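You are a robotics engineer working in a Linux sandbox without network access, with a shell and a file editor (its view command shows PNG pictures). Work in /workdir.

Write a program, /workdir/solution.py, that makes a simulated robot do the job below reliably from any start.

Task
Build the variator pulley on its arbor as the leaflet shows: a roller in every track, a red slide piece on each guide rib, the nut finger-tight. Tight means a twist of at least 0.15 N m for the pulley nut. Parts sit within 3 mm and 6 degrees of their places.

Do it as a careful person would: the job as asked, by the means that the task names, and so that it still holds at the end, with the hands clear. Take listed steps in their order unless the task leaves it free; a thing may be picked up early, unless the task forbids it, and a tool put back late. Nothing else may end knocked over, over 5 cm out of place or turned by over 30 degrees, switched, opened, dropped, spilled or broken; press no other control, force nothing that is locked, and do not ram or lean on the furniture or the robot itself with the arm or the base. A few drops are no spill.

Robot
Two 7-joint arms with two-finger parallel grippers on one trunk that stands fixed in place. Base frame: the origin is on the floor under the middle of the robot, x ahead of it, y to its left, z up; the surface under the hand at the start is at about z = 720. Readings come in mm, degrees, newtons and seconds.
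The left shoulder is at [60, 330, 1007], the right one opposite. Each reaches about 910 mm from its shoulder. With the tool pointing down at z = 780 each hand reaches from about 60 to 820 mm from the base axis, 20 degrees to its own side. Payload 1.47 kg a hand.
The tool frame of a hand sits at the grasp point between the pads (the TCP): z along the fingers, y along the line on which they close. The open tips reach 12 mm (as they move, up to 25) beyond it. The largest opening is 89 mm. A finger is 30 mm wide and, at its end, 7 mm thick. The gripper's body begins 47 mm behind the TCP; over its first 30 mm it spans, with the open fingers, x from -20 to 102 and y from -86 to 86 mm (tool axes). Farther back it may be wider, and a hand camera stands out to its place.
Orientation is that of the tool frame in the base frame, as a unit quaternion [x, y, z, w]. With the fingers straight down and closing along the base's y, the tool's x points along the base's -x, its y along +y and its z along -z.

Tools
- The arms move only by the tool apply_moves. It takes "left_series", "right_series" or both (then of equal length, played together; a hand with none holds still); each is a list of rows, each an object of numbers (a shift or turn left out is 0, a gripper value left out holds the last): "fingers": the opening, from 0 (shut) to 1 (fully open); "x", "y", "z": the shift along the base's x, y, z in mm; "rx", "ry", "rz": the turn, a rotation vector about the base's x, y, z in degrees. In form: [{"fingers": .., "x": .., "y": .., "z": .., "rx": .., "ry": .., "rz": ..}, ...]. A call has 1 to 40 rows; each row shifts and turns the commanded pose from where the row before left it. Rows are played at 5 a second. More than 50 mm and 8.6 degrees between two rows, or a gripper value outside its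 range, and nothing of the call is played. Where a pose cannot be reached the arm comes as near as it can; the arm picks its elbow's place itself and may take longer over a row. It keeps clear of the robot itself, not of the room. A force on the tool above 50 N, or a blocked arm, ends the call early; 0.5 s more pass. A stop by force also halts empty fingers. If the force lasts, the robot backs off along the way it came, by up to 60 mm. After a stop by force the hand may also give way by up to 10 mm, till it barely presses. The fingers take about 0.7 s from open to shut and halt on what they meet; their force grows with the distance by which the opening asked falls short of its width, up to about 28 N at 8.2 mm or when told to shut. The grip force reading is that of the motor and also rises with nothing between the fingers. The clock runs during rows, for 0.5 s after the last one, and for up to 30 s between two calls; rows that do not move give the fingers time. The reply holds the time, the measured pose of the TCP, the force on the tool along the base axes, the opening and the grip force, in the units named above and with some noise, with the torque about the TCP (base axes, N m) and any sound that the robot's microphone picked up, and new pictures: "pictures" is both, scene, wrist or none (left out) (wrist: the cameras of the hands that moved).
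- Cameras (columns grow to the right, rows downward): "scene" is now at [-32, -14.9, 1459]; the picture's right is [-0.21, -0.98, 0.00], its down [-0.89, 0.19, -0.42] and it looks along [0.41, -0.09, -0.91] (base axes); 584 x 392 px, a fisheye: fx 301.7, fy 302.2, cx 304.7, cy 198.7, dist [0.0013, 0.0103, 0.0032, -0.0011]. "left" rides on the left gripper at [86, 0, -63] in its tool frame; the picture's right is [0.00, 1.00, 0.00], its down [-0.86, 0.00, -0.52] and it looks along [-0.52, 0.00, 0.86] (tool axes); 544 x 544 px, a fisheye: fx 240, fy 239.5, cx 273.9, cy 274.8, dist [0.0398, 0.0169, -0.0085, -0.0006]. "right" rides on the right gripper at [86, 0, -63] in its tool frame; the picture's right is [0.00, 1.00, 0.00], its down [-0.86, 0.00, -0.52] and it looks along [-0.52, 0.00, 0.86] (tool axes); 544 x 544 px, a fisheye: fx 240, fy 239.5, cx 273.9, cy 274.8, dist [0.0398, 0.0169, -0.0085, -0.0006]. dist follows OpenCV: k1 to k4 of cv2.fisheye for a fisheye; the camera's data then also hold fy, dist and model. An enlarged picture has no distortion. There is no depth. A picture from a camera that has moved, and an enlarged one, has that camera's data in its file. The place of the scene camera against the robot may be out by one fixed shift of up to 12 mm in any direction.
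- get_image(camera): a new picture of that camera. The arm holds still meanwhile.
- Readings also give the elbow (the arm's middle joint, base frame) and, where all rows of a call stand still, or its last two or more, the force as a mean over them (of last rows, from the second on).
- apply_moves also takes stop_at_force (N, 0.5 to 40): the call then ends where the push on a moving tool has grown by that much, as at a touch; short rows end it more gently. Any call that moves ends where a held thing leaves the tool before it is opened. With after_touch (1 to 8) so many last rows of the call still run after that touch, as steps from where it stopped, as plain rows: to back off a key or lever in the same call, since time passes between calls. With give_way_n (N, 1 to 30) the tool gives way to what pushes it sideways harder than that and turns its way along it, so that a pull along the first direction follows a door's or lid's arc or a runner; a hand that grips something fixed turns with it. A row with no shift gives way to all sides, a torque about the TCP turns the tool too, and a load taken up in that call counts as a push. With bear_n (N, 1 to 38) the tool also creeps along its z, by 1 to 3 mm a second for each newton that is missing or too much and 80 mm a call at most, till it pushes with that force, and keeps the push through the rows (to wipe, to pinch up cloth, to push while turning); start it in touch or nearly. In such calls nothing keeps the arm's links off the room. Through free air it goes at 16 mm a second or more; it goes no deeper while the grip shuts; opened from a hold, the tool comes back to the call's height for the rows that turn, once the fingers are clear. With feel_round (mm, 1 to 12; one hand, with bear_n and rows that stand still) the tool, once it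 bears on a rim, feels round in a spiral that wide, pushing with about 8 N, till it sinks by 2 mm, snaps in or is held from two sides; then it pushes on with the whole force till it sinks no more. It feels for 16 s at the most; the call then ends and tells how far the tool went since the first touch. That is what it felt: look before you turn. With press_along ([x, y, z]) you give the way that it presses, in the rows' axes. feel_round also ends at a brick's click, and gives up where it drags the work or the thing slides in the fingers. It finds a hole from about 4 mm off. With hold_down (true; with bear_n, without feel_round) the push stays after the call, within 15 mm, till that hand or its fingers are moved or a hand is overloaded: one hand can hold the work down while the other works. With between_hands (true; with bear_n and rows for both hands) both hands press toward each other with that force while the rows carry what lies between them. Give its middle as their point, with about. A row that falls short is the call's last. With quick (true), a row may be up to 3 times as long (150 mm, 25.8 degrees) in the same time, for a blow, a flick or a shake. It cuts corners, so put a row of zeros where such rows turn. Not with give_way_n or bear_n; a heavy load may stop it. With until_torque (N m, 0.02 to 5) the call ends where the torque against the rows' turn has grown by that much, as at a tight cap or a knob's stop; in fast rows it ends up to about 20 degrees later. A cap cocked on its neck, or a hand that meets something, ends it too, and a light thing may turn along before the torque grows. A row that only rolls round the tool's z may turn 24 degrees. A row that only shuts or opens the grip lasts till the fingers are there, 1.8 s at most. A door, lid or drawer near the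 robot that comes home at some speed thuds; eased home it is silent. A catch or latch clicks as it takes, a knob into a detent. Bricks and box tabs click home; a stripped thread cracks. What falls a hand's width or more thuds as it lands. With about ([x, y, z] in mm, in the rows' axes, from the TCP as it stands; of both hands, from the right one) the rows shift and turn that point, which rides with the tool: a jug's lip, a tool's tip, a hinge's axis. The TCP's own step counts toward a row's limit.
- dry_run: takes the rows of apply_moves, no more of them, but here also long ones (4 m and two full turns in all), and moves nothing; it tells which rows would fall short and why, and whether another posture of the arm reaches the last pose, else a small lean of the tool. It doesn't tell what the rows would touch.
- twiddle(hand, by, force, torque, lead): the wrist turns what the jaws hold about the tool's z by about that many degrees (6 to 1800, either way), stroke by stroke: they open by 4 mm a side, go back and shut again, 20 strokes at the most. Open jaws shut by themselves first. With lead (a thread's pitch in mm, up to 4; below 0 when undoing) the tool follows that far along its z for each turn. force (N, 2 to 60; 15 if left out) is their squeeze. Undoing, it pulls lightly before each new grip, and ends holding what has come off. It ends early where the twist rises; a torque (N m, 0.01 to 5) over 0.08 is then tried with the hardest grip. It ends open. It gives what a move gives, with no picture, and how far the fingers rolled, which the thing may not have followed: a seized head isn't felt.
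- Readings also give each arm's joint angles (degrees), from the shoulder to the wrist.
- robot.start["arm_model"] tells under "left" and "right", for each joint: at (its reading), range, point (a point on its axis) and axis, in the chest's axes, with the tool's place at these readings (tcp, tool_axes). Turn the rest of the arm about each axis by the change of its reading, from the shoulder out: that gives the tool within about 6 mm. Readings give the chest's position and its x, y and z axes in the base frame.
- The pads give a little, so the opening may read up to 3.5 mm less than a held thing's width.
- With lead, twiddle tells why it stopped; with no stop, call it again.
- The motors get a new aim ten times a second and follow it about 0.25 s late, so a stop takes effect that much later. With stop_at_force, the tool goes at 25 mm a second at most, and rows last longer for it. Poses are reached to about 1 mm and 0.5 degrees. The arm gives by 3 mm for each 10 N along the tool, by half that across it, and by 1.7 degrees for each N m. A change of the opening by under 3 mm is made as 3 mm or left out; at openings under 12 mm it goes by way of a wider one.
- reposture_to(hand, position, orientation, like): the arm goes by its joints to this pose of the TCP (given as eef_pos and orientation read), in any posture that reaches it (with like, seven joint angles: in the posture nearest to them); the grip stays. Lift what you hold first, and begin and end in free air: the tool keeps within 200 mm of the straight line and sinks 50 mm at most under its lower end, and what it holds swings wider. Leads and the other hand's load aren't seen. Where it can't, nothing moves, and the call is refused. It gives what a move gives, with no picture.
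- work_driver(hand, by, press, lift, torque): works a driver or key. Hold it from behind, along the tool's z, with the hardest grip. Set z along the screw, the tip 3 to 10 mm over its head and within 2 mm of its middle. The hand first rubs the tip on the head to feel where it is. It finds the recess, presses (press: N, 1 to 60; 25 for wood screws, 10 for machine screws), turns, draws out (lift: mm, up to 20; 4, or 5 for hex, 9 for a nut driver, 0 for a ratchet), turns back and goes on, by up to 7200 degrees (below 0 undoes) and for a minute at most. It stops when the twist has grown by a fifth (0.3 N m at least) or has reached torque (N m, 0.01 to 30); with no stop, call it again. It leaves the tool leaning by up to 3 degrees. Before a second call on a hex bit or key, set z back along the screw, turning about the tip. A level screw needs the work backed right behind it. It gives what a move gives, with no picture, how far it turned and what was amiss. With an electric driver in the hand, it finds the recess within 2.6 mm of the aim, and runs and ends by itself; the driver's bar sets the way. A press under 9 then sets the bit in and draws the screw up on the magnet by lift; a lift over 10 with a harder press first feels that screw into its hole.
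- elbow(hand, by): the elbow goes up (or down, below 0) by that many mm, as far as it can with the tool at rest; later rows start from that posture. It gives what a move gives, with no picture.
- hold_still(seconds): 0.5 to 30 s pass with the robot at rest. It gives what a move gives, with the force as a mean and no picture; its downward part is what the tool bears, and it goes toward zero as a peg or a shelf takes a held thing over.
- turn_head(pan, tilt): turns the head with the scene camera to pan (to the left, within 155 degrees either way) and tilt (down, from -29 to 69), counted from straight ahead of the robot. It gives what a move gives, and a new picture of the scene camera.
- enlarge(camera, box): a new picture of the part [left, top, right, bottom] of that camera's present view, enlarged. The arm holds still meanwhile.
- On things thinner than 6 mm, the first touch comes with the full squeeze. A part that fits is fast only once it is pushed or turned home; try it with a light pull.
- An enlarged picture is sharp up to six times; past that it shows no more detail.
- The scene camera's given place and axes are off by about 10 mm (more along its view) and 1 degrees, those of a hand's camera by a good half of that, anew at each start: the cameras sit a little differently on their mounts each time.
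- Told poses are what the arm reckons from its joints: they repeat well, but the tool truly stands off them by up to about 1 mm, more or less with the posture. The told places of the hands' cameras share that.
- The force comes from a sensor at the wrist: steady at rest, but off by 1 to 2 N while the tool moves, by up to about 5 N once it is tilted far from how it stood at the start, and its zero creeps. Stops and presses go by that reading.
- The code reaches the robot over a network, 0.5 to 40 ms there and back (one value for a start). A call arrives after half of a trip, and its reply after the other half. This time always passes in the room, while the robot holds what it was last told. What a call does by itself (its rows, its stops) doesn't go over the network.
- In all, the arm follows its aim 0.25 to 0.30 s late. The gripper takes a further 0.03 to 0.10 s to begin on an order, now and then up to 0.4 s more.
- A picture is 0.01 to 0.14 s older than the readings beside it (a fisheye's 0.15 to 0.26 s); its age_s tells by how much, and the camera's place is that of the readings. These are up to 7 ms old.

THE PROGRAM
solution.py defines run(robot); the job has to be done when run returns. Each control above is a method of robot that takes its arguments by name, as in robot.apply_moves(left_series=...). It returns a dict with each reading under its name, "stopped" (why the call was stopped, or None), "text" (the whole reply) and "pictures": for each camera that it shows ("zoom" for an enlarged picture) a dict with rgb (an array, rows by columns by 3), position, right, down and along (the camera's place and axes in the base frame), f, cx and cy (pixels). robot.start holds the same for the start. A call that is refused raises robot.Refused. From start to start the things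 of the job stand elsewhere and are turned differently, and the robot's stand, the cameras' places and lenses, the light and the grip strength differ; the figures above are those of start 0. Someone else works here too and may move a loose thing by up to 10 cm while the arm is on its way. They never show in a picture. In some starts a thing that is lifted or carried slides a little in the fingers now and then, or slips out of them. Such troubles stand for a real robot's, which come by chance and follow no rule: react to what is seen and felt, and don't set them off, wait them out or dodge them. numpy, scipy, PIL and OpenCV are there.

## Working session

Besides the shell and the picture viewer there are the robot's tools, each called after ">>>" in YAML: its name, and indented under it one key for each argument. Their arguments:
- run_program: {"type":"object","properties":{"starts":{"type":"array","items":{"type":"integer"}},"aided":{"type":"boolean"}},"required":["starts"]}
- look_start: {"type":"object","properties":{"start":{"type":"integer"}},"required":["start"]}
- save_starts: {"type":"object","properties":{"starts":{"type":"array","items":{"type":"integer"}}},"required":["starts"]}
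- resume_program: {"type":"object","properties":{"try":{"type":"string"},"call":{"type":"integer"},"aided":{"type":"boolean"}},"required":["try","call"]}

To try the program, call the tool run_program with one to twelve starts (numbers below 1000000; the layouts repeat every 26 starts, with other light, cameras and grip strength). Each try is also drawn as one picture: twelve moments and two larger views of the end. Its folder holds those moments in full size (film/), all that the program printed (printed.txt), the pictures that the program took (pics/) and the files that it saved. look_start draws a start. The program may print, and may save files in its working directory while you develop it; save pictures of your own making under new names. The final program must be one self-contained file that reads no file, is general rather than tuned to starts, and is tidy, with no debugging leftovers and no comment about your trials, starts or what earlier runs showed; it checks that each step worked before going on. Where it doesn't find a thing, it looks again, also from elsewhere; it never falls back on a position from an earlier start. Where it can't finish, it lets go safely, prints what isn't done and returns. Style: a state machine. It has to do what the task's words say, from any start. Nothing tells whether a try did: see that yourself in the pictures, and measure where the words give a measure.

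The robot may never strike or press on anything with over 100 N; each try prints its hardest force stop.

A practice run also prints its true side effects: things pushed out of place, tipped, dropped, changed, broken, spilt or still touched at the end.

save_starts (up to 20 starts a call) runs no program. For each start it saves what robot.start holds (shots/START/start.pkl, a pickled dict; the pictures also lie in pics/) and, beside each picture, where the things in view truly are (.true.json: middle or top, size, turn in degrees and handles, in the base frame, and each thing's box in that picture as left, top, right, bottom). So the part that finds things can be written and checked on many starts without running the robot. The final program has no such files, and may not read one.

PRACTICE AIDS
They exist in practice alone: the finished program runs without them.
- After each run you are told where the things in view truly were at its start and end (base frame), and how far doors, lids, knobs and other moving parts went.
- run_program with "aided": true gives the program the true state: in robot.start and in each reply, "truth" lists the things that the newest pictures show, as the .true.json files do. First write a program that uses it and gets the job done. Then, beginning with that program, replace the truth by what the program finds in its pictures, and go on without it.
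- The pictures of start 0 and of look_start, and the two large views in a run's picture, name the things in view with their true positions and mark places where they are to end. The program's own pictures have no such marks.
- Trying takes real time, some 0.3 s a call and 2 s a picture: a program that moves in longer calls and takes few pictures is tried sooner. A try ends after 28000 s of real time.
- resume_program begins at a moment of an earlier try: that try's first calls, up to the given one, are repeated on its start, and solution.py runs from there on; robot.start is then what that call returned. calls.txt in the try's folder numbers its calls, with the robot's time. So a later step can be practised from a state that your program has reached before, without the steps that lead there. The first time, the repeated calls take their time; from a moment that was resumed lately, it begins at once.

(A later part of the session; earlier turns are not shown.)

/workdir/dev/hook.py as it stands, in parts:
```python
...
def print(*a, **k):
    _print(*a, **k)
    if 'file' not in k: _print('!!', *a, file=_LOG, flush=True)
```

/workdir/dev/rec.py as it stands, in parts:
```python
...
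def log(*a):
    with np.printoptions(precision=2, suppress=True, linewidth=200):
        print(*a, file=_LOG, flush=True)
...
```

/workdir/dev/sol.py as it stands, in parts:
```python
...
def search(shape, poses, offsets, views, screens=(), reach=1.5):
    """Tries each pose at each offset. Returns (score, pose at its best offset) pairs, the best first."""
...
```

```bash
cd /workdir; cat > dev/lg <<'E'
#!/usr/bin/env python3
"""dev/lg run from_call to_call [-a]: compact log"""
import sys,re,glob
r=glob.glob(f'/workdir/runs/{sys.argv[1]}')[0];a,b=int(sys.argv[2]),int(sys.argv[3]);A=len(sys.argv)>4;n=0;o=''
for l in open(r+'/log.txt'):
    m=re.search(r'call (\d+)',l)
    if m: n=int(m[1])
    if not a<=n<=b: continue
    l=l.strip()
    if l.startswith('view'): o+=' v'+l.split()[1];continue
    if not A:
        if l.startswith(('leads','== CHOOSE')): continue
        if l.startswith('locate') and float(re.search(r'score (\S+)',l)[1])<0.27: continue
        l=re.sub(r' t [\d.]+$','',l);l=re.sub(r' real \d+','',l)
    o+='\n'+re.sub(r' +',' ',l)[:250]
print(o)
E
chmod +x dev/lg; dev/lg 020_start11 0 36 -a; dev/lg 020_start0 0 36 -a;  dev/lg 020_start22 50 400 | head -70
```

```text
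== PREPARE washer 0 call 0 clock 0 real 0 v1 v2
mount d[-2.09 4.68 -5.66] r[0.5 -0.1 -0.3] 0.43 v3 v4
mount d[-1.02 1.15 -7.47] r[-0.1 0.2 -0.2] 0.42
== SURVEY washer 0 call 10 clock 15.1 real 23
leads teal(638,173)2.1 wood(599,-34)1.8 wood(715,441)1.1 v6 v7
locate roller board [588. -37. 728.] [599.1 -39.6 719.1] tilt 0.2 yaw -1.3 score 0.42 t 0.5
locate pulley board [588. -37. 728.] [597.8 -29.7 719.5] tilt 0.2 yaw -1.3 score 0.19 t 0.4
leads teal(638,173)2.1 wood(715,441)1.1 orange(620,-75)1.3 orange(653,4)1.1 v8 v9
locate roller board [672. 418. 728.] [656.3 389.1 719.2] tilt 0.1 yaw 26.2 score 0.15 t 0.5
locate pulley board [672. 418. 728.] [651.8 398.1 718.6] tilt 0.2 yaw 26.3 score 0.27 t 0.3
leads teal(638,173)2.1 orange(620,-75)1.3 orange(653,4)1.1 orange(600,333)1.9 black(707,427)1.4 v10
leads teal(638,173)2.1 orange(620,-75)1.3 orange(653,4)1.1 orange(600,333)1.9 black(707,427)1.4 blue(698,-101)2.4 blue(665,43)2.4 blue(603,11)2.3 red(632,-87)3.2 red(667,-2)3.1 red(736,-10)3.0 brass(699,-41)1.8 brass(701,14)1.8 steel(646,-69)1.8 v11
leads teal(638,173)2.1 orange(620,-75)1.3 orange(653,4)1.1 orange(600,333)1.9 black(707,427)1.4 blue(698,-101)2.4 blue(665,43)2.4 blue(603,11)2.3 red(632,-87)3.2 red(667,-2)3.1 red(736,-10)3.0 brass(699,-41)1.8 brass(701,14)1.8 steel(646,-69)1.8 stee v12
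leads teal(638,173)2.1 orange(620,-75)1.3 orange(653,4)1.1 orange(600,333)1.9 black(707,427)1.4 blue(698,-101)2.4 blue(665,43)2.4 blue(603,11)2.3 red(632,-87)3.2 red(667,-2)3.1 red(736,-10)3.0 brass(699,-41)1.8 brass(701,14)1.8 steel(646,-69)1.8 stee v13
leads teal(638,173)2.1 orange(620,-75)1.3 orange(653,4)1.1 orange(600,333)1.9 black(707,427)1.4 blue(698,-101)2.4 blue(665,43)2.4 blue(603,11)2.3 red(632,-87)3.2 red(667,-2)3.1 red(736,-10)3.0 brass(699,-41)1.8 brass(701,14)1.8 steel(646,-69)1.8 stee

== PREPARE washer 0 call 0 clock 0 real 0 v1 v2
mount d[-3.95 0.71 -8.03] r[-0.1 -0.3 -0.7] 0.49 v3 v4
mount d[3.71 -0.71 5.73] r[0.5 0.3 0.3] 0.40
== SURVEY washer 0 call 10 clock 15.1 real 21
leads teal(731,-90)2.1 wood(699,-295)1.8 wood(749,129)1.5 v6 v7
locate roller board [ 672. -295. 728.] [675.5 -294.5 720.2] tilt 0.1 yaw -11.7 score 0.47 t 0.5
locate pulley board [ 672. -295. 728.] [711.1 -314.2 721.5] tilt 0.3 yaw -11.7 score 0.22 t 0.3
leads teal(731,-90)2.1 wood(749,129)1.5 v8 v9
locate roller board [732. 127. 728.] [754.5 127.8 718.8] tilt 0.2 yaw 10.1 score 0.10 t 0.4
locate pulley board [732. 127. 728.] [751.5 137.8 719.3] tilt 0.2 yaw 9.9 score 0.25 t 0.3
leads teal(731,-90)2.1 orange(664,205)1.7 black(811,150)1.4 v10
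leads teal(731,-90)2.1 orange(664,205)1.7 black(811,150)1.4 red(767,-207)3.1 red(731,-335)2.6 red(740,-373)2.2 brass(784,-263)1.8 brass(773,-316)1.8 steel(852,-422)3.7 steel(893,-356)3.4 steel(889,-376)3.3 steel(896,-288)1.7 steel(788,-404)1.5 steel( v11
leads teal(731,-90)2.1 orange(664,205)1.7 black(811,150)1.4 red(767,-207)3.1 red(731,-335)2.6 red(740,-373)2.2 brass(784,-263)1.8 brass(773,-316)1.8 steel(852,-422)3.7 steel(893,-356)3.4 steel(889,-376)3.3 steel(896,-288)1.7 steel(788,-404)1.5 steel( v12
leads teal(731,-90)2.1 orange(664,205)1.7 black(811,150)1.4 red(767,-207)3.1 red(731,-335)2.6 red(740,-373)2.2 brass(784,-263)1.8 brass(773,-316)1.8 steel(852,-422)3.7 steel(893,-356)3.4 steel(889,-376)3.3 steel(896,-288)1.7 steel(788,-404)1.5 steel(
 v17
locate washer [759. -60. 734.] [756.6 -61.8 737.1] tilt 0.2 yaw -4.9 score 0.67
plan right washer w 26 seat pick [758.0 -58.7 760.9] spin 66 lean 18@66 put [663.6 134.1 791.3] spin 19 lean 18@18 part in tool [-10.5 -0. 21.6]
== PICK washer 0 call 51 clock 61.1
== AIM washer 0 call 57 clock 74.7 v18
track arbor [661.3 133.7 720.3] tilt 0.3 yaw -78.9 d[-0.48 0.92 0.48] r[0.3 0.1 -0.0] score 0.66 v19
in hand washer d [-0.63 0.06 1.02] r [ 0.11 -0.73 -0.42] score 0.71
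track arbor [661.3 133.6 720.5] tilt 0.3 yaw -78.9 d[0.03 -0.03 0.14] r[0.3 0.0 0.0] score 0.55
put True [664.2 134.5 792.1] spin 17 lean 19@18
== INSERT washer 0 call 63 clock 79.9
== CHECK washer 0 call 70 clock 94.2 v20 v21
track arbor [661.0 133.5 720.5] tilt 0.3 yaw -78.9 d[0.09 -0.28 0.00] r[0.3 -0.0 0.0] score 0.68
sight washer [660.9 133.0 761.7] tilt 3.9 yaw -77.2 d[0.52 -0.01 -0.72] r[0.0 3.9 1.7] score 0.59
misfit 0.9 3.9
== PLAN steel sleeve 1 call 77 clock 100.5 v22 v23
locate nut [ 670. -175. 734.] [662.2 -179.1 720.2] tilt 0.6 yaw 61.1 score 0.61
locate nut [ 651. -181. 732.] [662.2 -179.1 720.2] tilt 0.6 yaw 61.1 score 0.61 v24 v25
locate steel sleeve [857. 86. 793.] [865.0 92.6 795.6] tilt 107.4 yaw 172.8 score 0.31
locate nut [857. 86. 793.] [850.1 93.0 798.6] tilt 103.0 yaw -166.0 score 0.29
locate nut [824. 118. 764.] [815.4 116.4 756.4] tilt 31.7 yaw 3.0 score 0.28 v26 v27
locate washer [751. -9. 734.] [749.3 -7.5 736.4] tilt 0.3 yaw -0.6 score 0.65
locate nut [753. -0. 739.] [749.4 -7.5 737.2] tilt 177.6 yaw -55.8 score 0.47 v28 v29
locate roller [669. -18. 738.] [667.4 -19.3 736.1] tilt 90.4 yaw 130.8 score 0.65
locate steel sleeve [708. -46. 742.] [703.2 -55.0 743.2] tilt 0.6 yaw -0.4 score 0.50
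plan right steel sleeve w 20 seat pick [700.8 -58.4 766.5] spin 55 lean 14@55 put [657.7 130.3 802.7] spin 46 lean 15@46 part in tool [-1.81 0. 23.61]
== PICK steel sleeve 1 call 103 clock 155.9
== AIM steel sleeve 1 call 109 clock 173.3 v30
track arbor [661.3 133.6 719.8] tilt 0.3 yaw -79.0 d[-0.02 0.31 -0.67] r[0.3 -0.0 -0.0] score 0.64 v31
in hand steel sleeve d [-0.23 0.13 0.41] r [-0.11 0.61 -0.62] score 0.64
track arbor [661.2 133.7 720.2] tilt 0.3 yaw -78.9 d[-0.16 -0.13 0.37] r[0.3 0.1 0.0] score 0.52
put True [657.8 131.1 802.9] spin 39 lean 14@40
== INSERT steel sleeve 1 call 115 clock 179.5
== CHECK steel sleeve 1 call 130 clock 202.8 v32 v33
track arbor [661.3 133.6 719.9] tilt 0.3 yaw -79.0 d[0.16 0.05 -0.26] r[0.3 0.0 -0.0] score 0.57
sight steel sleeve [661.3 133.3 777.3] tilt 0.3 yaw -88.3 d[0.20 0.37 -1.57] r[-0.4 -0.4 -9.4] score 0.52
misfit 1.6 0.6
== PLAN sliding pulley 2 call 137 clock 208.6 v34 v35
locate sliding pulley [504. 300. 750.] [503.4 300.5 735.7] tilt 0.1 yaw 60.8 score 0.71
plan left sliding pulley w 31.15 seat pick [503.3 300.6 778.9] spin 61 lean 0@-35 put [660.8 133.4 807.1] spin 11 lean 0@17 part in tool [ 0. 0. 43.19]
== PICK sliding pulley 2 call 144 clock 217.3
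== AIM sliding pulley 2 call 150 clock 228.9 v36
track arbor [660.2 133.8 719.3] tilt 0.2 yaw -79.0 d[-0.46 -1.01 -0.57] r[0.2 0.0 -0.1] score 0.71 v37
in hand sliding pulley d [-0.71 -0.11 -0.08] r [ 0.09 -0.21 0.5 ] score 0.56
track arbor [660.0 133.8 719.7] tilt 0.2 yaw -79.0 d[0.01 -0.20 0.38] r[0.2 0.0 0.0] score 0.48
put True [661.4 133.9 806.2] spin 11 lean 0@5
== INSERT sliding pulley 2 call 156 clock 235.1
== CHECK sliding pulley 2 call 163 clock 260.2 v38 v39
track arbor [658.5 134.8 720.2] tilt 0.1 yaw -78.9 d[-1.31 -1.24 0.54] r[0.0 0.1 0.0] score 0.54
sight sliding pulley [657.5 134.4 763.0] tilt 0.1 yaw 10.8 d[-1.06 -0.16 -1.29] r[-0.0 0.1 -0.3] score 0.69
misfit 1.7 0.1
== PLAN roller 3 call 170 clock 266.5 v40 v41
locate roller [666. -20. 734.] [667.2 -19.0 736.0] tilt 90.4 yaw -58.2 score 0.72
plan left roller w 13 STAGE pick [664.8 -15.9 758.1] spin -50 lean 10@-52 put [439.7 29.7 750.4] spin -150 lean 0@165 part in tool [ 0. 0. 22.45]
== PICK roller 3 call 176 clock 271.9
== SET_DOWN roller 3 call 182 clock 284.4 v42
in hand roller d [0.45 0.07 0.16] r [ 0.11 -9.14 0.06] score 0.68
put False [439.0 29.2 750.7] spin -150 lean 3@31
== PLAN roller 3 call 190 clock 295.4 v43 v44
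locate roller [440. 30. 732.] [440.9 29.9 727.9] tilt 90.0 yaw 33.6 score 0.66
plan left roller w 13 STAGE pick [440.9 29.9 750.4] spin 30 lean 0@120 put [439.7 29.7 750.4] spin -150 lean 0@165 part in tool [-0. -0. 22.45]
== PICK roller 3 call 197 clock 301.1
== SET_DOWN roller 3 call 203 clock 315.2 v45
in hand roller d [-0.25 0.01 -0.37] r [0.4 2.02 0.37] score 0.65
put False [438.8 28.9 749.8] spin -150 lean 2@41
== PLAN roller 3 call 211 clock 327.6 v46 v47
locate roller [438. 30. 732.] [439.1 29.7 727.7] tilt 90.1 yaw -145.3 score 0.68
plan left roller w 13 STAGE pick [439.1 29.7 750.1] spin -149 lean 0@-59 put [439.7 29.7 750.4] spin -150 lean 0@165 part in tool [ 0. 0. 22.45]
== PICK roller 3 call 218 clock 333.3
== SET_DOWN roller 3 call 224 clock 344.1 v48
in hand roller d [ 0.37 0.04 -0.45] r [-0.29 23.38 0.36] score 0.70
```

```bash
cd /workdir/dev; ls; wc -l src/*
```

```text
build.py
cal0.py
dl.py
ed.py
exp_arbor.py
exp_geo.py
exp_geo2.py
exp_survey.py
fcal.pkl
fcal.py
hook.py
lg
lib0.py
lst.py
m_big.py
m_board.py
m_finger.py
m_small.py
mk
mont.py
mv
pfit.py
py
rec.py
sol.py
src
t_loc.py
t_sp2.py
t_spot.py
t_study.py
tcal.pkl
tcal.py
  127 src/00_head.py
   90 src/10_mesh.py
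  167 src/15_parts.py
  186 src/20_view.py
   61 src/25_hand.py
  121 src/27_find.py
   47 src/28_relief.py
  235 src/30_arm.py
  160 src/35_bench.py
  135 src/40_plan.py
  331 src/50_job.py
    6 src/60_run.py
 1666 total
```

```bash
cd /workdir/dev; cat src/00_head* src/10_mesh* src/15_parts*
```

```text
"""Builds the variator pulley on its arbor.

Lengths are in mm, angles in degrees, forces in N. A pose is a 4 x 4 matrix in the base frame.
"""
import copy
import itertools
import math
from dataclasses import dataclass
from enum import Enum, auto
from functools import lru_cache, reduce

import cv2
import numpy as np
from scipy.spatial.transform import Rotation

X, Y, Z = np.eye(3)


# ---------------------------------------------------------------- poses

def unit(v):
    v = np.asarray(v, float)
    return v / np.maximum(np.linalg.norm(v, axis=-1, keepdims=True), 1e-12)


def shift(*offset):
    pose = np.eye(4)
    pose[:3, 3] = offset if len(offset) == 3 else offset[0]
    return pose


def turn(vector):
    """The pose that turns about the origin by a rotation vector."""
    pose = np.eye(4)
    pose[:3, :3] = cv2.Rodrigues(np.radians(np.asarray(vector, float)))[0]
    return pose


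def turn_about(point, vector):
    return shift(point) @ turn(vector) @ shift(-np.asarray(point, float))


def turn_onto(a, b):
    """The shortest rotation vector that takes direction a to direction b."""
    axis = np.cross(a, b)
    return unit(axis) * math.degrees(math.atan2(np.linalg.norm(axis), np.dot(a, b)))


def rotation_vector(pose):
    return Rotation.from_matrix(pose[:3, :3]).as_rotvec(degrees=True)


def inverse(pose):
    back = np.eye(4)
    back[:3, :3] = pose[:3, :3].T
    back[:3, 3] = -pose[:3, :3].T @ pose[:3, 3]
    return back


def place(pose, points):
    return np.asarray(points, float) @ pose[:3, :3].T + pose[:3, 3]


def origin(pose):
    return pose[..., :3, 3].copy()


def raised(pose, height):
    return shift(0, 0, height) @ pose


def at(pose, point):
    """The same orientation at another point."""
    moved = pose.copy()
    moved[:3, 3] = point
    return moved


def distance(a, b):
    return float(np.linalg.norm(origin(a) - origin(b)))


def apart(a, b):
    """The distance between points as seen from above."""
    return np.linalg.norm(np.subtract(a, b)[..., :2], axis=-1)


def off_ray(points, eye, target):
    """How far points lie off the line of sight from the eye to a target."""
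    return np.linalg.norm(np.cross(points - target, unit(target - eye)), axis=-1)


def angle(a, b):
    return math.degrees(math.atan2(np.linalg.norm(np.cross(a, b)), np.dot(a, b)))


def azimuth(v):
    return math.degrees(math.atan2(v[1], v[0]))


def heading(degrees):
    return np.array([math.cos(math.radians(degrees)), math.sin(math.radians(degrees)), 0.0])


def wrap(degrees, period=360.0):
    return (degrees + period / 2) % period - period / 2


def lattice(*axes):
    """All points with their coordinates out of the given lists."""
    return np.stack(np.meshgrid(*axes, indexing="ij"), -1).reshape(-1, len(axes)).astype(float)


def spread(limit, step):
    """Values a step apart from -limit to limit."""
    count = int(limit / step + 1e-9)
    return np.arange(-count, count + 1) * step


def tool_pose(point, spin, lean=(0.0, 0.0, 0.0)):
    """A tool pointing down with its camera towards the azimuth spin, then leaned by a rotation vector."""
    return shift(point) @ turn(lean) @ turn(spin * Z) @ turn(180 * X)


def spin_and_lean(pose):
    lean = turn_onto(-Z, pose[:3, 2])
    return azimuth((turn(-lean) @ pose)[:3, 0]), lean
# ---------------------------------------------------------------- shapes

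def solid(*rings):
    """Triangles of the closed surface through rings of equal length; the last ring joins the first."""
    a = np.array(rings, float)
    b, c = np.roll(a, -1, 1), np.roll(a, -1, 0)
    d = np.roll(b, -1, 0)
    faces = np.concatenate([np.stack(f, 2).reshape(-1, 3, 3) for f in ((a, b, d), (a, d, c))])
    area = np.linalg.norm(np.cross(faces[:, 1] - faces[:, 0], faces[:, 2] - faces[:, 0]), axis=1)
    faces = faces[area > 1e-6]
    return faces if np.linalg.det(faces).sum() > 0 else faces[:, ::-1]


def ring(radius, z, sides=48):
    t = np.arange(sides) * 2 * math.pi / sides
    return np.stack([radius * np.cos(t), radius * np.sin(t), np.full(sides, z)], 1)


def lathe(profile, sides=48):
    return solid(*[ring(radius, z, sides) for radius, z in profile])


def slab(outline, y0, y1, hub=None):
    """An outline in x and z, drawn out along y. All its corners are in sight of the hub."""
    hub = np.mean(outline, 0) if hub is None else hub
    middle = [hub] * len(outline)
    return solid(*[[(x, y, z) for x, z in corners]
                   for corners, y in ((middle, y0), (outline, y0), (outline, y1), (middle, y1))])


def box(x0, x1, y0, y1, z0, z1):
    return slab([(x0, z0), (x1, z0), (x1, z1), (x0, z1)], y0, y1)


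def around(faces, count, start=0.0):
    """Copies of a solid, evenly spaced about z."""
    return [place(turn((start + 360 * i / count) * Z), faces) for i in range(count)]


class Shape:
    """A union of solids that can tell which of its edges are seen from a point."""

    def __init__(self, *solids):
        self.faces = np.concatenate(solids)
        self.normals = unit(np.cross(self.faces[:, 1] - self.faces[:, 0], self.faces[:, 2] - self.faces[:, 0]))
        self.corners = np.unique(self.faces.reshape(-1, 3).round(4), axis=0)
        self.middle = Z * (self.corners.min(0) + self.corners.max(0)) / 2
        self.radius = float(np.linalg.norm(self.corners - self.middle, axis=1).max())
        ends, sides, first = [], [], 0
        for faces in solids:
            unmatched = {}
            for i, face in enumerate(faces.round(4).tolist()):
                for k in range(3):
                    a, b = tuple(face[k - 1]), tuple(face[k])
                    if (b, a) in unmatched:
                        ends.append((a, b))
                        sides.append((first + i, unmatched.pop((b, a))))
                    else:
                        unmatched[a, b] = first + i
            first += len(faces)
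        self.ends, self.sides = np.array(ends), np.array(sides)
        self.sharp = (self.normals[self.sides[:, 0]] * self.normals[self.sides[:, 1]]).sum(1) < 0.85

    def facing(self, eye):
        return ((eye - self.faces[:, 0]) * self.normals).sum(1) > 1e-3

    def hides(self, eye, points):
        """Which points lie behind the shape, seen from the eye."""
        rays = points - eye
        far = np.linalg.norm(rays, axis=1)
        hidden = np.zeros(len(points), bool)
        near = np.linalg.norm(np.cross(rays, self.middle - eye), axis=1) < self.radius * far
        if near.any():
            dual = np.linalg.inv(self.faces[self.facing(eye)] - eye).astype(np.float32)
            a, b, c = (rays[near].astype(np.float32) @ dual[:, :, k].T for k in range(3))
            hidden[near] = ((a >= 0) & (b >= 0) & (c >= 0) & (a + b + c > 1 + 0.25 / far[near, None])).any(1)
        return hidden

    def edges(self, eye, step):
        """Points about a step apart on the visible creases and contours, and their directions."""
        front = self.facing(eye)[self.sides]
        ends = self.ends[(front[:, 0] != front[:, 1]) | (self.sharp & front[:, 0])]
        span = ends[:, 1] - ends[:, 0]
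        length = np.linalg.norm(span, axis=1)
        total = np.cumsum(length)
        marks = np.arange(step / 2, total[-1], step)
        which = np.searchsorted(total, marks)
        points = ends[which, 1] - span[which] * ((total[which] - marks) / length[which])[:, None]
        seen = ~self.hides(eye, points)
        return points[seen], unit(span[which])[seen]
# ---------------------------------------------------------------- the things of the job

TABLE = 720.0
SHAFT_TOP = 98.0
ROUND = 36


def hexagon(across_flats, z, each=1):
    """A hexagon with a corner on x and so many points to a side."""
    corners = ring(across_flats / math.sqrt(3), z, 6)
    return np.concatenate([np.linspace(corners[i], corners[(i + 1) % 6], each, endpoint=False) for i in range(6)])


def arbor_shape():
    """The label of the base lies towards -y."""
    return Shape(box(-64.8, 64.8, -69.8, 69.8, 0, 11.2), lathe([(0, 28.9), (50.15, 28.9), (50.15, 31.9), (10, 42), (0, 42)]),
                 lathe([(0, 42), (5.9, 42), (5.9, 94), (5, 95), (5, SHAFT_TOP), (0, SHAFT_TOP)], 16))


def pulley_shape():
    """A guide rib lies towards x; the tracks lie at 30, 90, ... degrees."""
    wall = [(14, 3), (48, 11), (48, 17.3), (14, 17.3)]
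    return Shape(lathe([(11.3, 0), (14, 0), (50.1, 8.9), (50.1, 27), (47.4, 27), (47.4, 13.6), (15, 4.5), (11.3, 4.5)], 36),
                 solid(hexagon(31.15, 4, 4), hexagon(31.15, 24, 4), ring(11.84, 24, 24), ring(11.84, 4, 24)),
                 lathe([(10.27, 0), (11.8, 0), (11.8, 23.95), (10.27, 23.95)], 24),
                 *around(slab(wall, 7.11, 9.29), 6, 30), *around(slab(wall, -9.29, -7.11), 6, 30),
                 *around(box(39.2, 48.4, -1.92, 1.92, 17.6, 29.4), 3), *around(box(32.16, 48, -7.47, 7.47, 9, 17.6), 3),
                 *around(box(32.2, 34.4, -4.96, 4.96, 17, 21.8), 3))


def plate_shape():
    """A notch lies towards x."""
    lobe = [(34.03, 7.71, 0), *[45.5 * heading(a) for a in np.linspace(9.76, 110.24, 13)],
            place(turn(120 * Z), (34.03, -7.71, 0))]
    rim, core = (np.concatenate(around(points, 3)) for points in (lobe, [16 * heading(60)] * len(lobe)))
    return Shape(solid(core, rim, rim + 2.42 * Z, core + 2.42 * Z),
                 lathe([(6.47, 0), (18.04, 0), (18.04, 10.2), (17.24, 11), (7.17, 11), (6.47, 10.3)], 32))


def slide_shape():
    """The slot opens towards x."""
    half = np.array([(-1.93, 2.48, 0), (5.37, 2.48, 0), (5.37, 6.44, 0), (-5.37, 6.44, 0)])
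    rim = np.r_[half, half[::-1] * [1, -1, 1]]
    core = np.array([(-3.6, 4.4, 0)] * 4 + [(-3.6, -4.4, 0)] * 4)
    return Shape(solid(core - 7.84 * Z, rim - 7.84 * Z, rim + 7.84 * Z, core + 7.84 * Z))


def nut_shape():
    return Shape(lathe([(6.8, 0), (12.6, 0), (12.6, 1.34), (9, 2.5), (6.8, 2.5)], 32),
                 solid(ring(6.33, 0, 24), hexagon(19.16, 0.5, 4), hexagon(19.16, 12.82, 4), ring(6.33, 12.82, 24)))


def mirrored(upper_half, sides=32):
    return lathe([*upper_half, *[(radius, -z) for radius, z in upper_half[::-1]]], sides)


def spins(count, span=360.0):
    return [turn(span * i / count * Z) for i in range(count)]


def leans(*angles):
    """No lean, and leans by these angles to all sides."""
    return [np.eye(4)] + [turn(a * heading(side)) for a in angles for side in np.arange(0, 360, 360 / round(a / 2.7))]


def products(*lists):
    return [reduce(np.matmul, poses) for poses in itertools.product(*lists)]


@dataclass(eq=False)
class Kind:
    """A kind of thing: how it looks, and how it may lie."""

    name: str
    shape: Shape
    colour: str
    blob: tuple
    folds: int
    reversible: bool
    rests: list
    twists: list = ()

    @property
    def big(self):
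        return self.shape.radius > 30

    @property
    def level(self):
        return self.shape.radius > 80

    def alike(self, pose):
        """All the poses in which it would lie just the same."""
        if self.folds == ROUND:
            pose = pose @ turn(azimuth(pose[2]) * Z)
        return pose @ np.array(products(spins(self.folds), [np.eye(4), turn(180 * X)][:1 + self.reversible]))


ON_ITS_SIDE = products(spins(12, 180), [turn(a * Y) for a in (72, 90, 108)])
ASKEW = [turn(a * Z) for a in spread(45, 3)]
ARBOR = Kind("arbor", arbor_shape(), "teal", (11, 88, 0.16), 2, False, spins(1), spins(60, 180))
PULLEY = Kind("sliding pulley", pulley_shape(), "orange", (30, 15, 0.11), 3, False, leans(11, 22), spins(40, 120))
PLATE = Kind("ramp plate", plate_shape(), "black", (19, 45, 0.55), 3, False, leans(12), spins(40, 120))
WASHER = Kind("washer", Shape(mirrored([(13.02, 0.85), (6.4, 0.85)])), "brass", (12, 13, 0.35), ROUND, True, leans(17, 34))
SLEEVE = Kind("steel sleeve", Shape(mirrored([(10.08, 14.1), (9.14, 15.04), (7.29, 15.04), (6.34, 14.1)])), "steel",
              (12, 10, 0.08), ROUND, True, leans(16) + ON_ITS_SIDE)
ROLLER = Kind("roller", Shape(mirrored([(7.97, 5.96), (7.4, 6.53), (4.88, 6.53)]), mirrored([(5.4, 6.3), (1.46, 6.3)], 16)),
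              "blue", (12, 9, 0.3), ROUND, True, leans(18) + ON_ITS_SIDE)
SLIDE = Kind("slide piece", slide_shape(), "red", (12, 9, 0.25), 1, True,
             products(spins(24), [*leans(17), turn(90 * X), turn(90 * Y), turn(-90 * Y)]),
             products(spins(4), [np.eye(4), turn(90 * X), turn(90 * Y), turn(-90 * Y)]))
NUT = Kind("nut", nut_shape(), "steel", (12, 10, 0.08), 6, False,
           products([*leans(17, 34), turn(180 * X), *products(spins(12), [turn(103 * Y)])], spins(2, 60)), spins(10, 60))
ROLLER_BOARD = Kind("roller board", Shape(
    box(-125, 125, -90, 90, 0, 8), box(94, 106, -22, 80, 8, 16), place(shift(50, 55, 14), mirrored([(4.7, 6), (0, 6)], 16)),
    *[box(x - 1.3, x + 1.3, -80, 80, 8, 10.5) for x in (-40, -55, -87, -102)]), "wood", (8, 100, 0.45), 1, False, ASKEW)
PULLEY_BOARD = Kind("pulley board", Shape(
    box(-125, 125, -80, 80, 0, 8), *[box(x - 4, x + 4, -70, 70, 8, 16) for x in (90, 38, -47, -77)]), "wood", (8, 100, 0.45), 1, False, ASKEW)

SMALL_PARTS = (ROLLER, SLIDE, WASHER, SLEEVE, NUT)
BIG_THINGS = (ARBOR, ROLLER_BOARD, PULLEY_BOARD, PULLEY, PLATE)

# The leaflet and the stored goods around the work place, in the frame of the roller board.
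SURROUNDINGS = Shape(*[box(180 + 0.85 * z, 500, -200, 265, z, z + 6) for z in range(0, 240, 6)],
                     box(225, 500, 265, 800, 0, 350), box(100, 500, -800, -250, 0, 500))


@dataclass(eq=False)
class Thing:
    kind: Kind
    pose: np.ndarray

    @property
    def middle(self):
        return place(self.pose, self.kind.shape.middle)


@dataclass(eq=False)
class Seat:
    """A part's place in the leaflet, in the frame of the arbor or of the sliding pulley.

    entry is the height over it at which the part meets what guides it, fall how far it may be left
    to slide down by itself, and runs how far outwards it may be let go.
    """

    kind: Kind
    carrier: Kind
    pose: np.ndarray
    entry: float
    fall: float
    runs: tuple = (0,)

    @property
    def on_shaft(self):
        return self.kind not in (ROLLER, SLIDE)


PULLEY_SEAT = Seat(PULLEY, ARBOR, shift(0, 0, 44) @ turn(90 * Z), 30, 15)
SEATS = [
    Seat(WASHER, ARBOR, shift(0, 0, 42), 57, 46),
    Seat(SLEEVE, ARBOR, shift(0, 0, 59), 54, 30),
    PULLEY_SEAT,
    *[Seat(ROLLER, PULLEY, spin @ turn(30 * Z) @ shift(23.6, 0, 14.6) @ turn(90 * X), 10.7, 8.5, (1, 2, 3, 4, 5, 6, 7))
      for spin in spins(6)],
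    *[Seat(SLIDE, PULLEY, spin @ shift(40.5, 0, 25.6), 11.8, 2) for spin in spins(3)],
    Seat(PLATE, PULLEY, shift(0, 0, 30), 24, 1),
    Seat(WASHER, ARBOR, shift(0, 0, 86), 13, 8),
    Seat(NUT, ARBOR, shift(0, 0, 95), 3, 0)]
```

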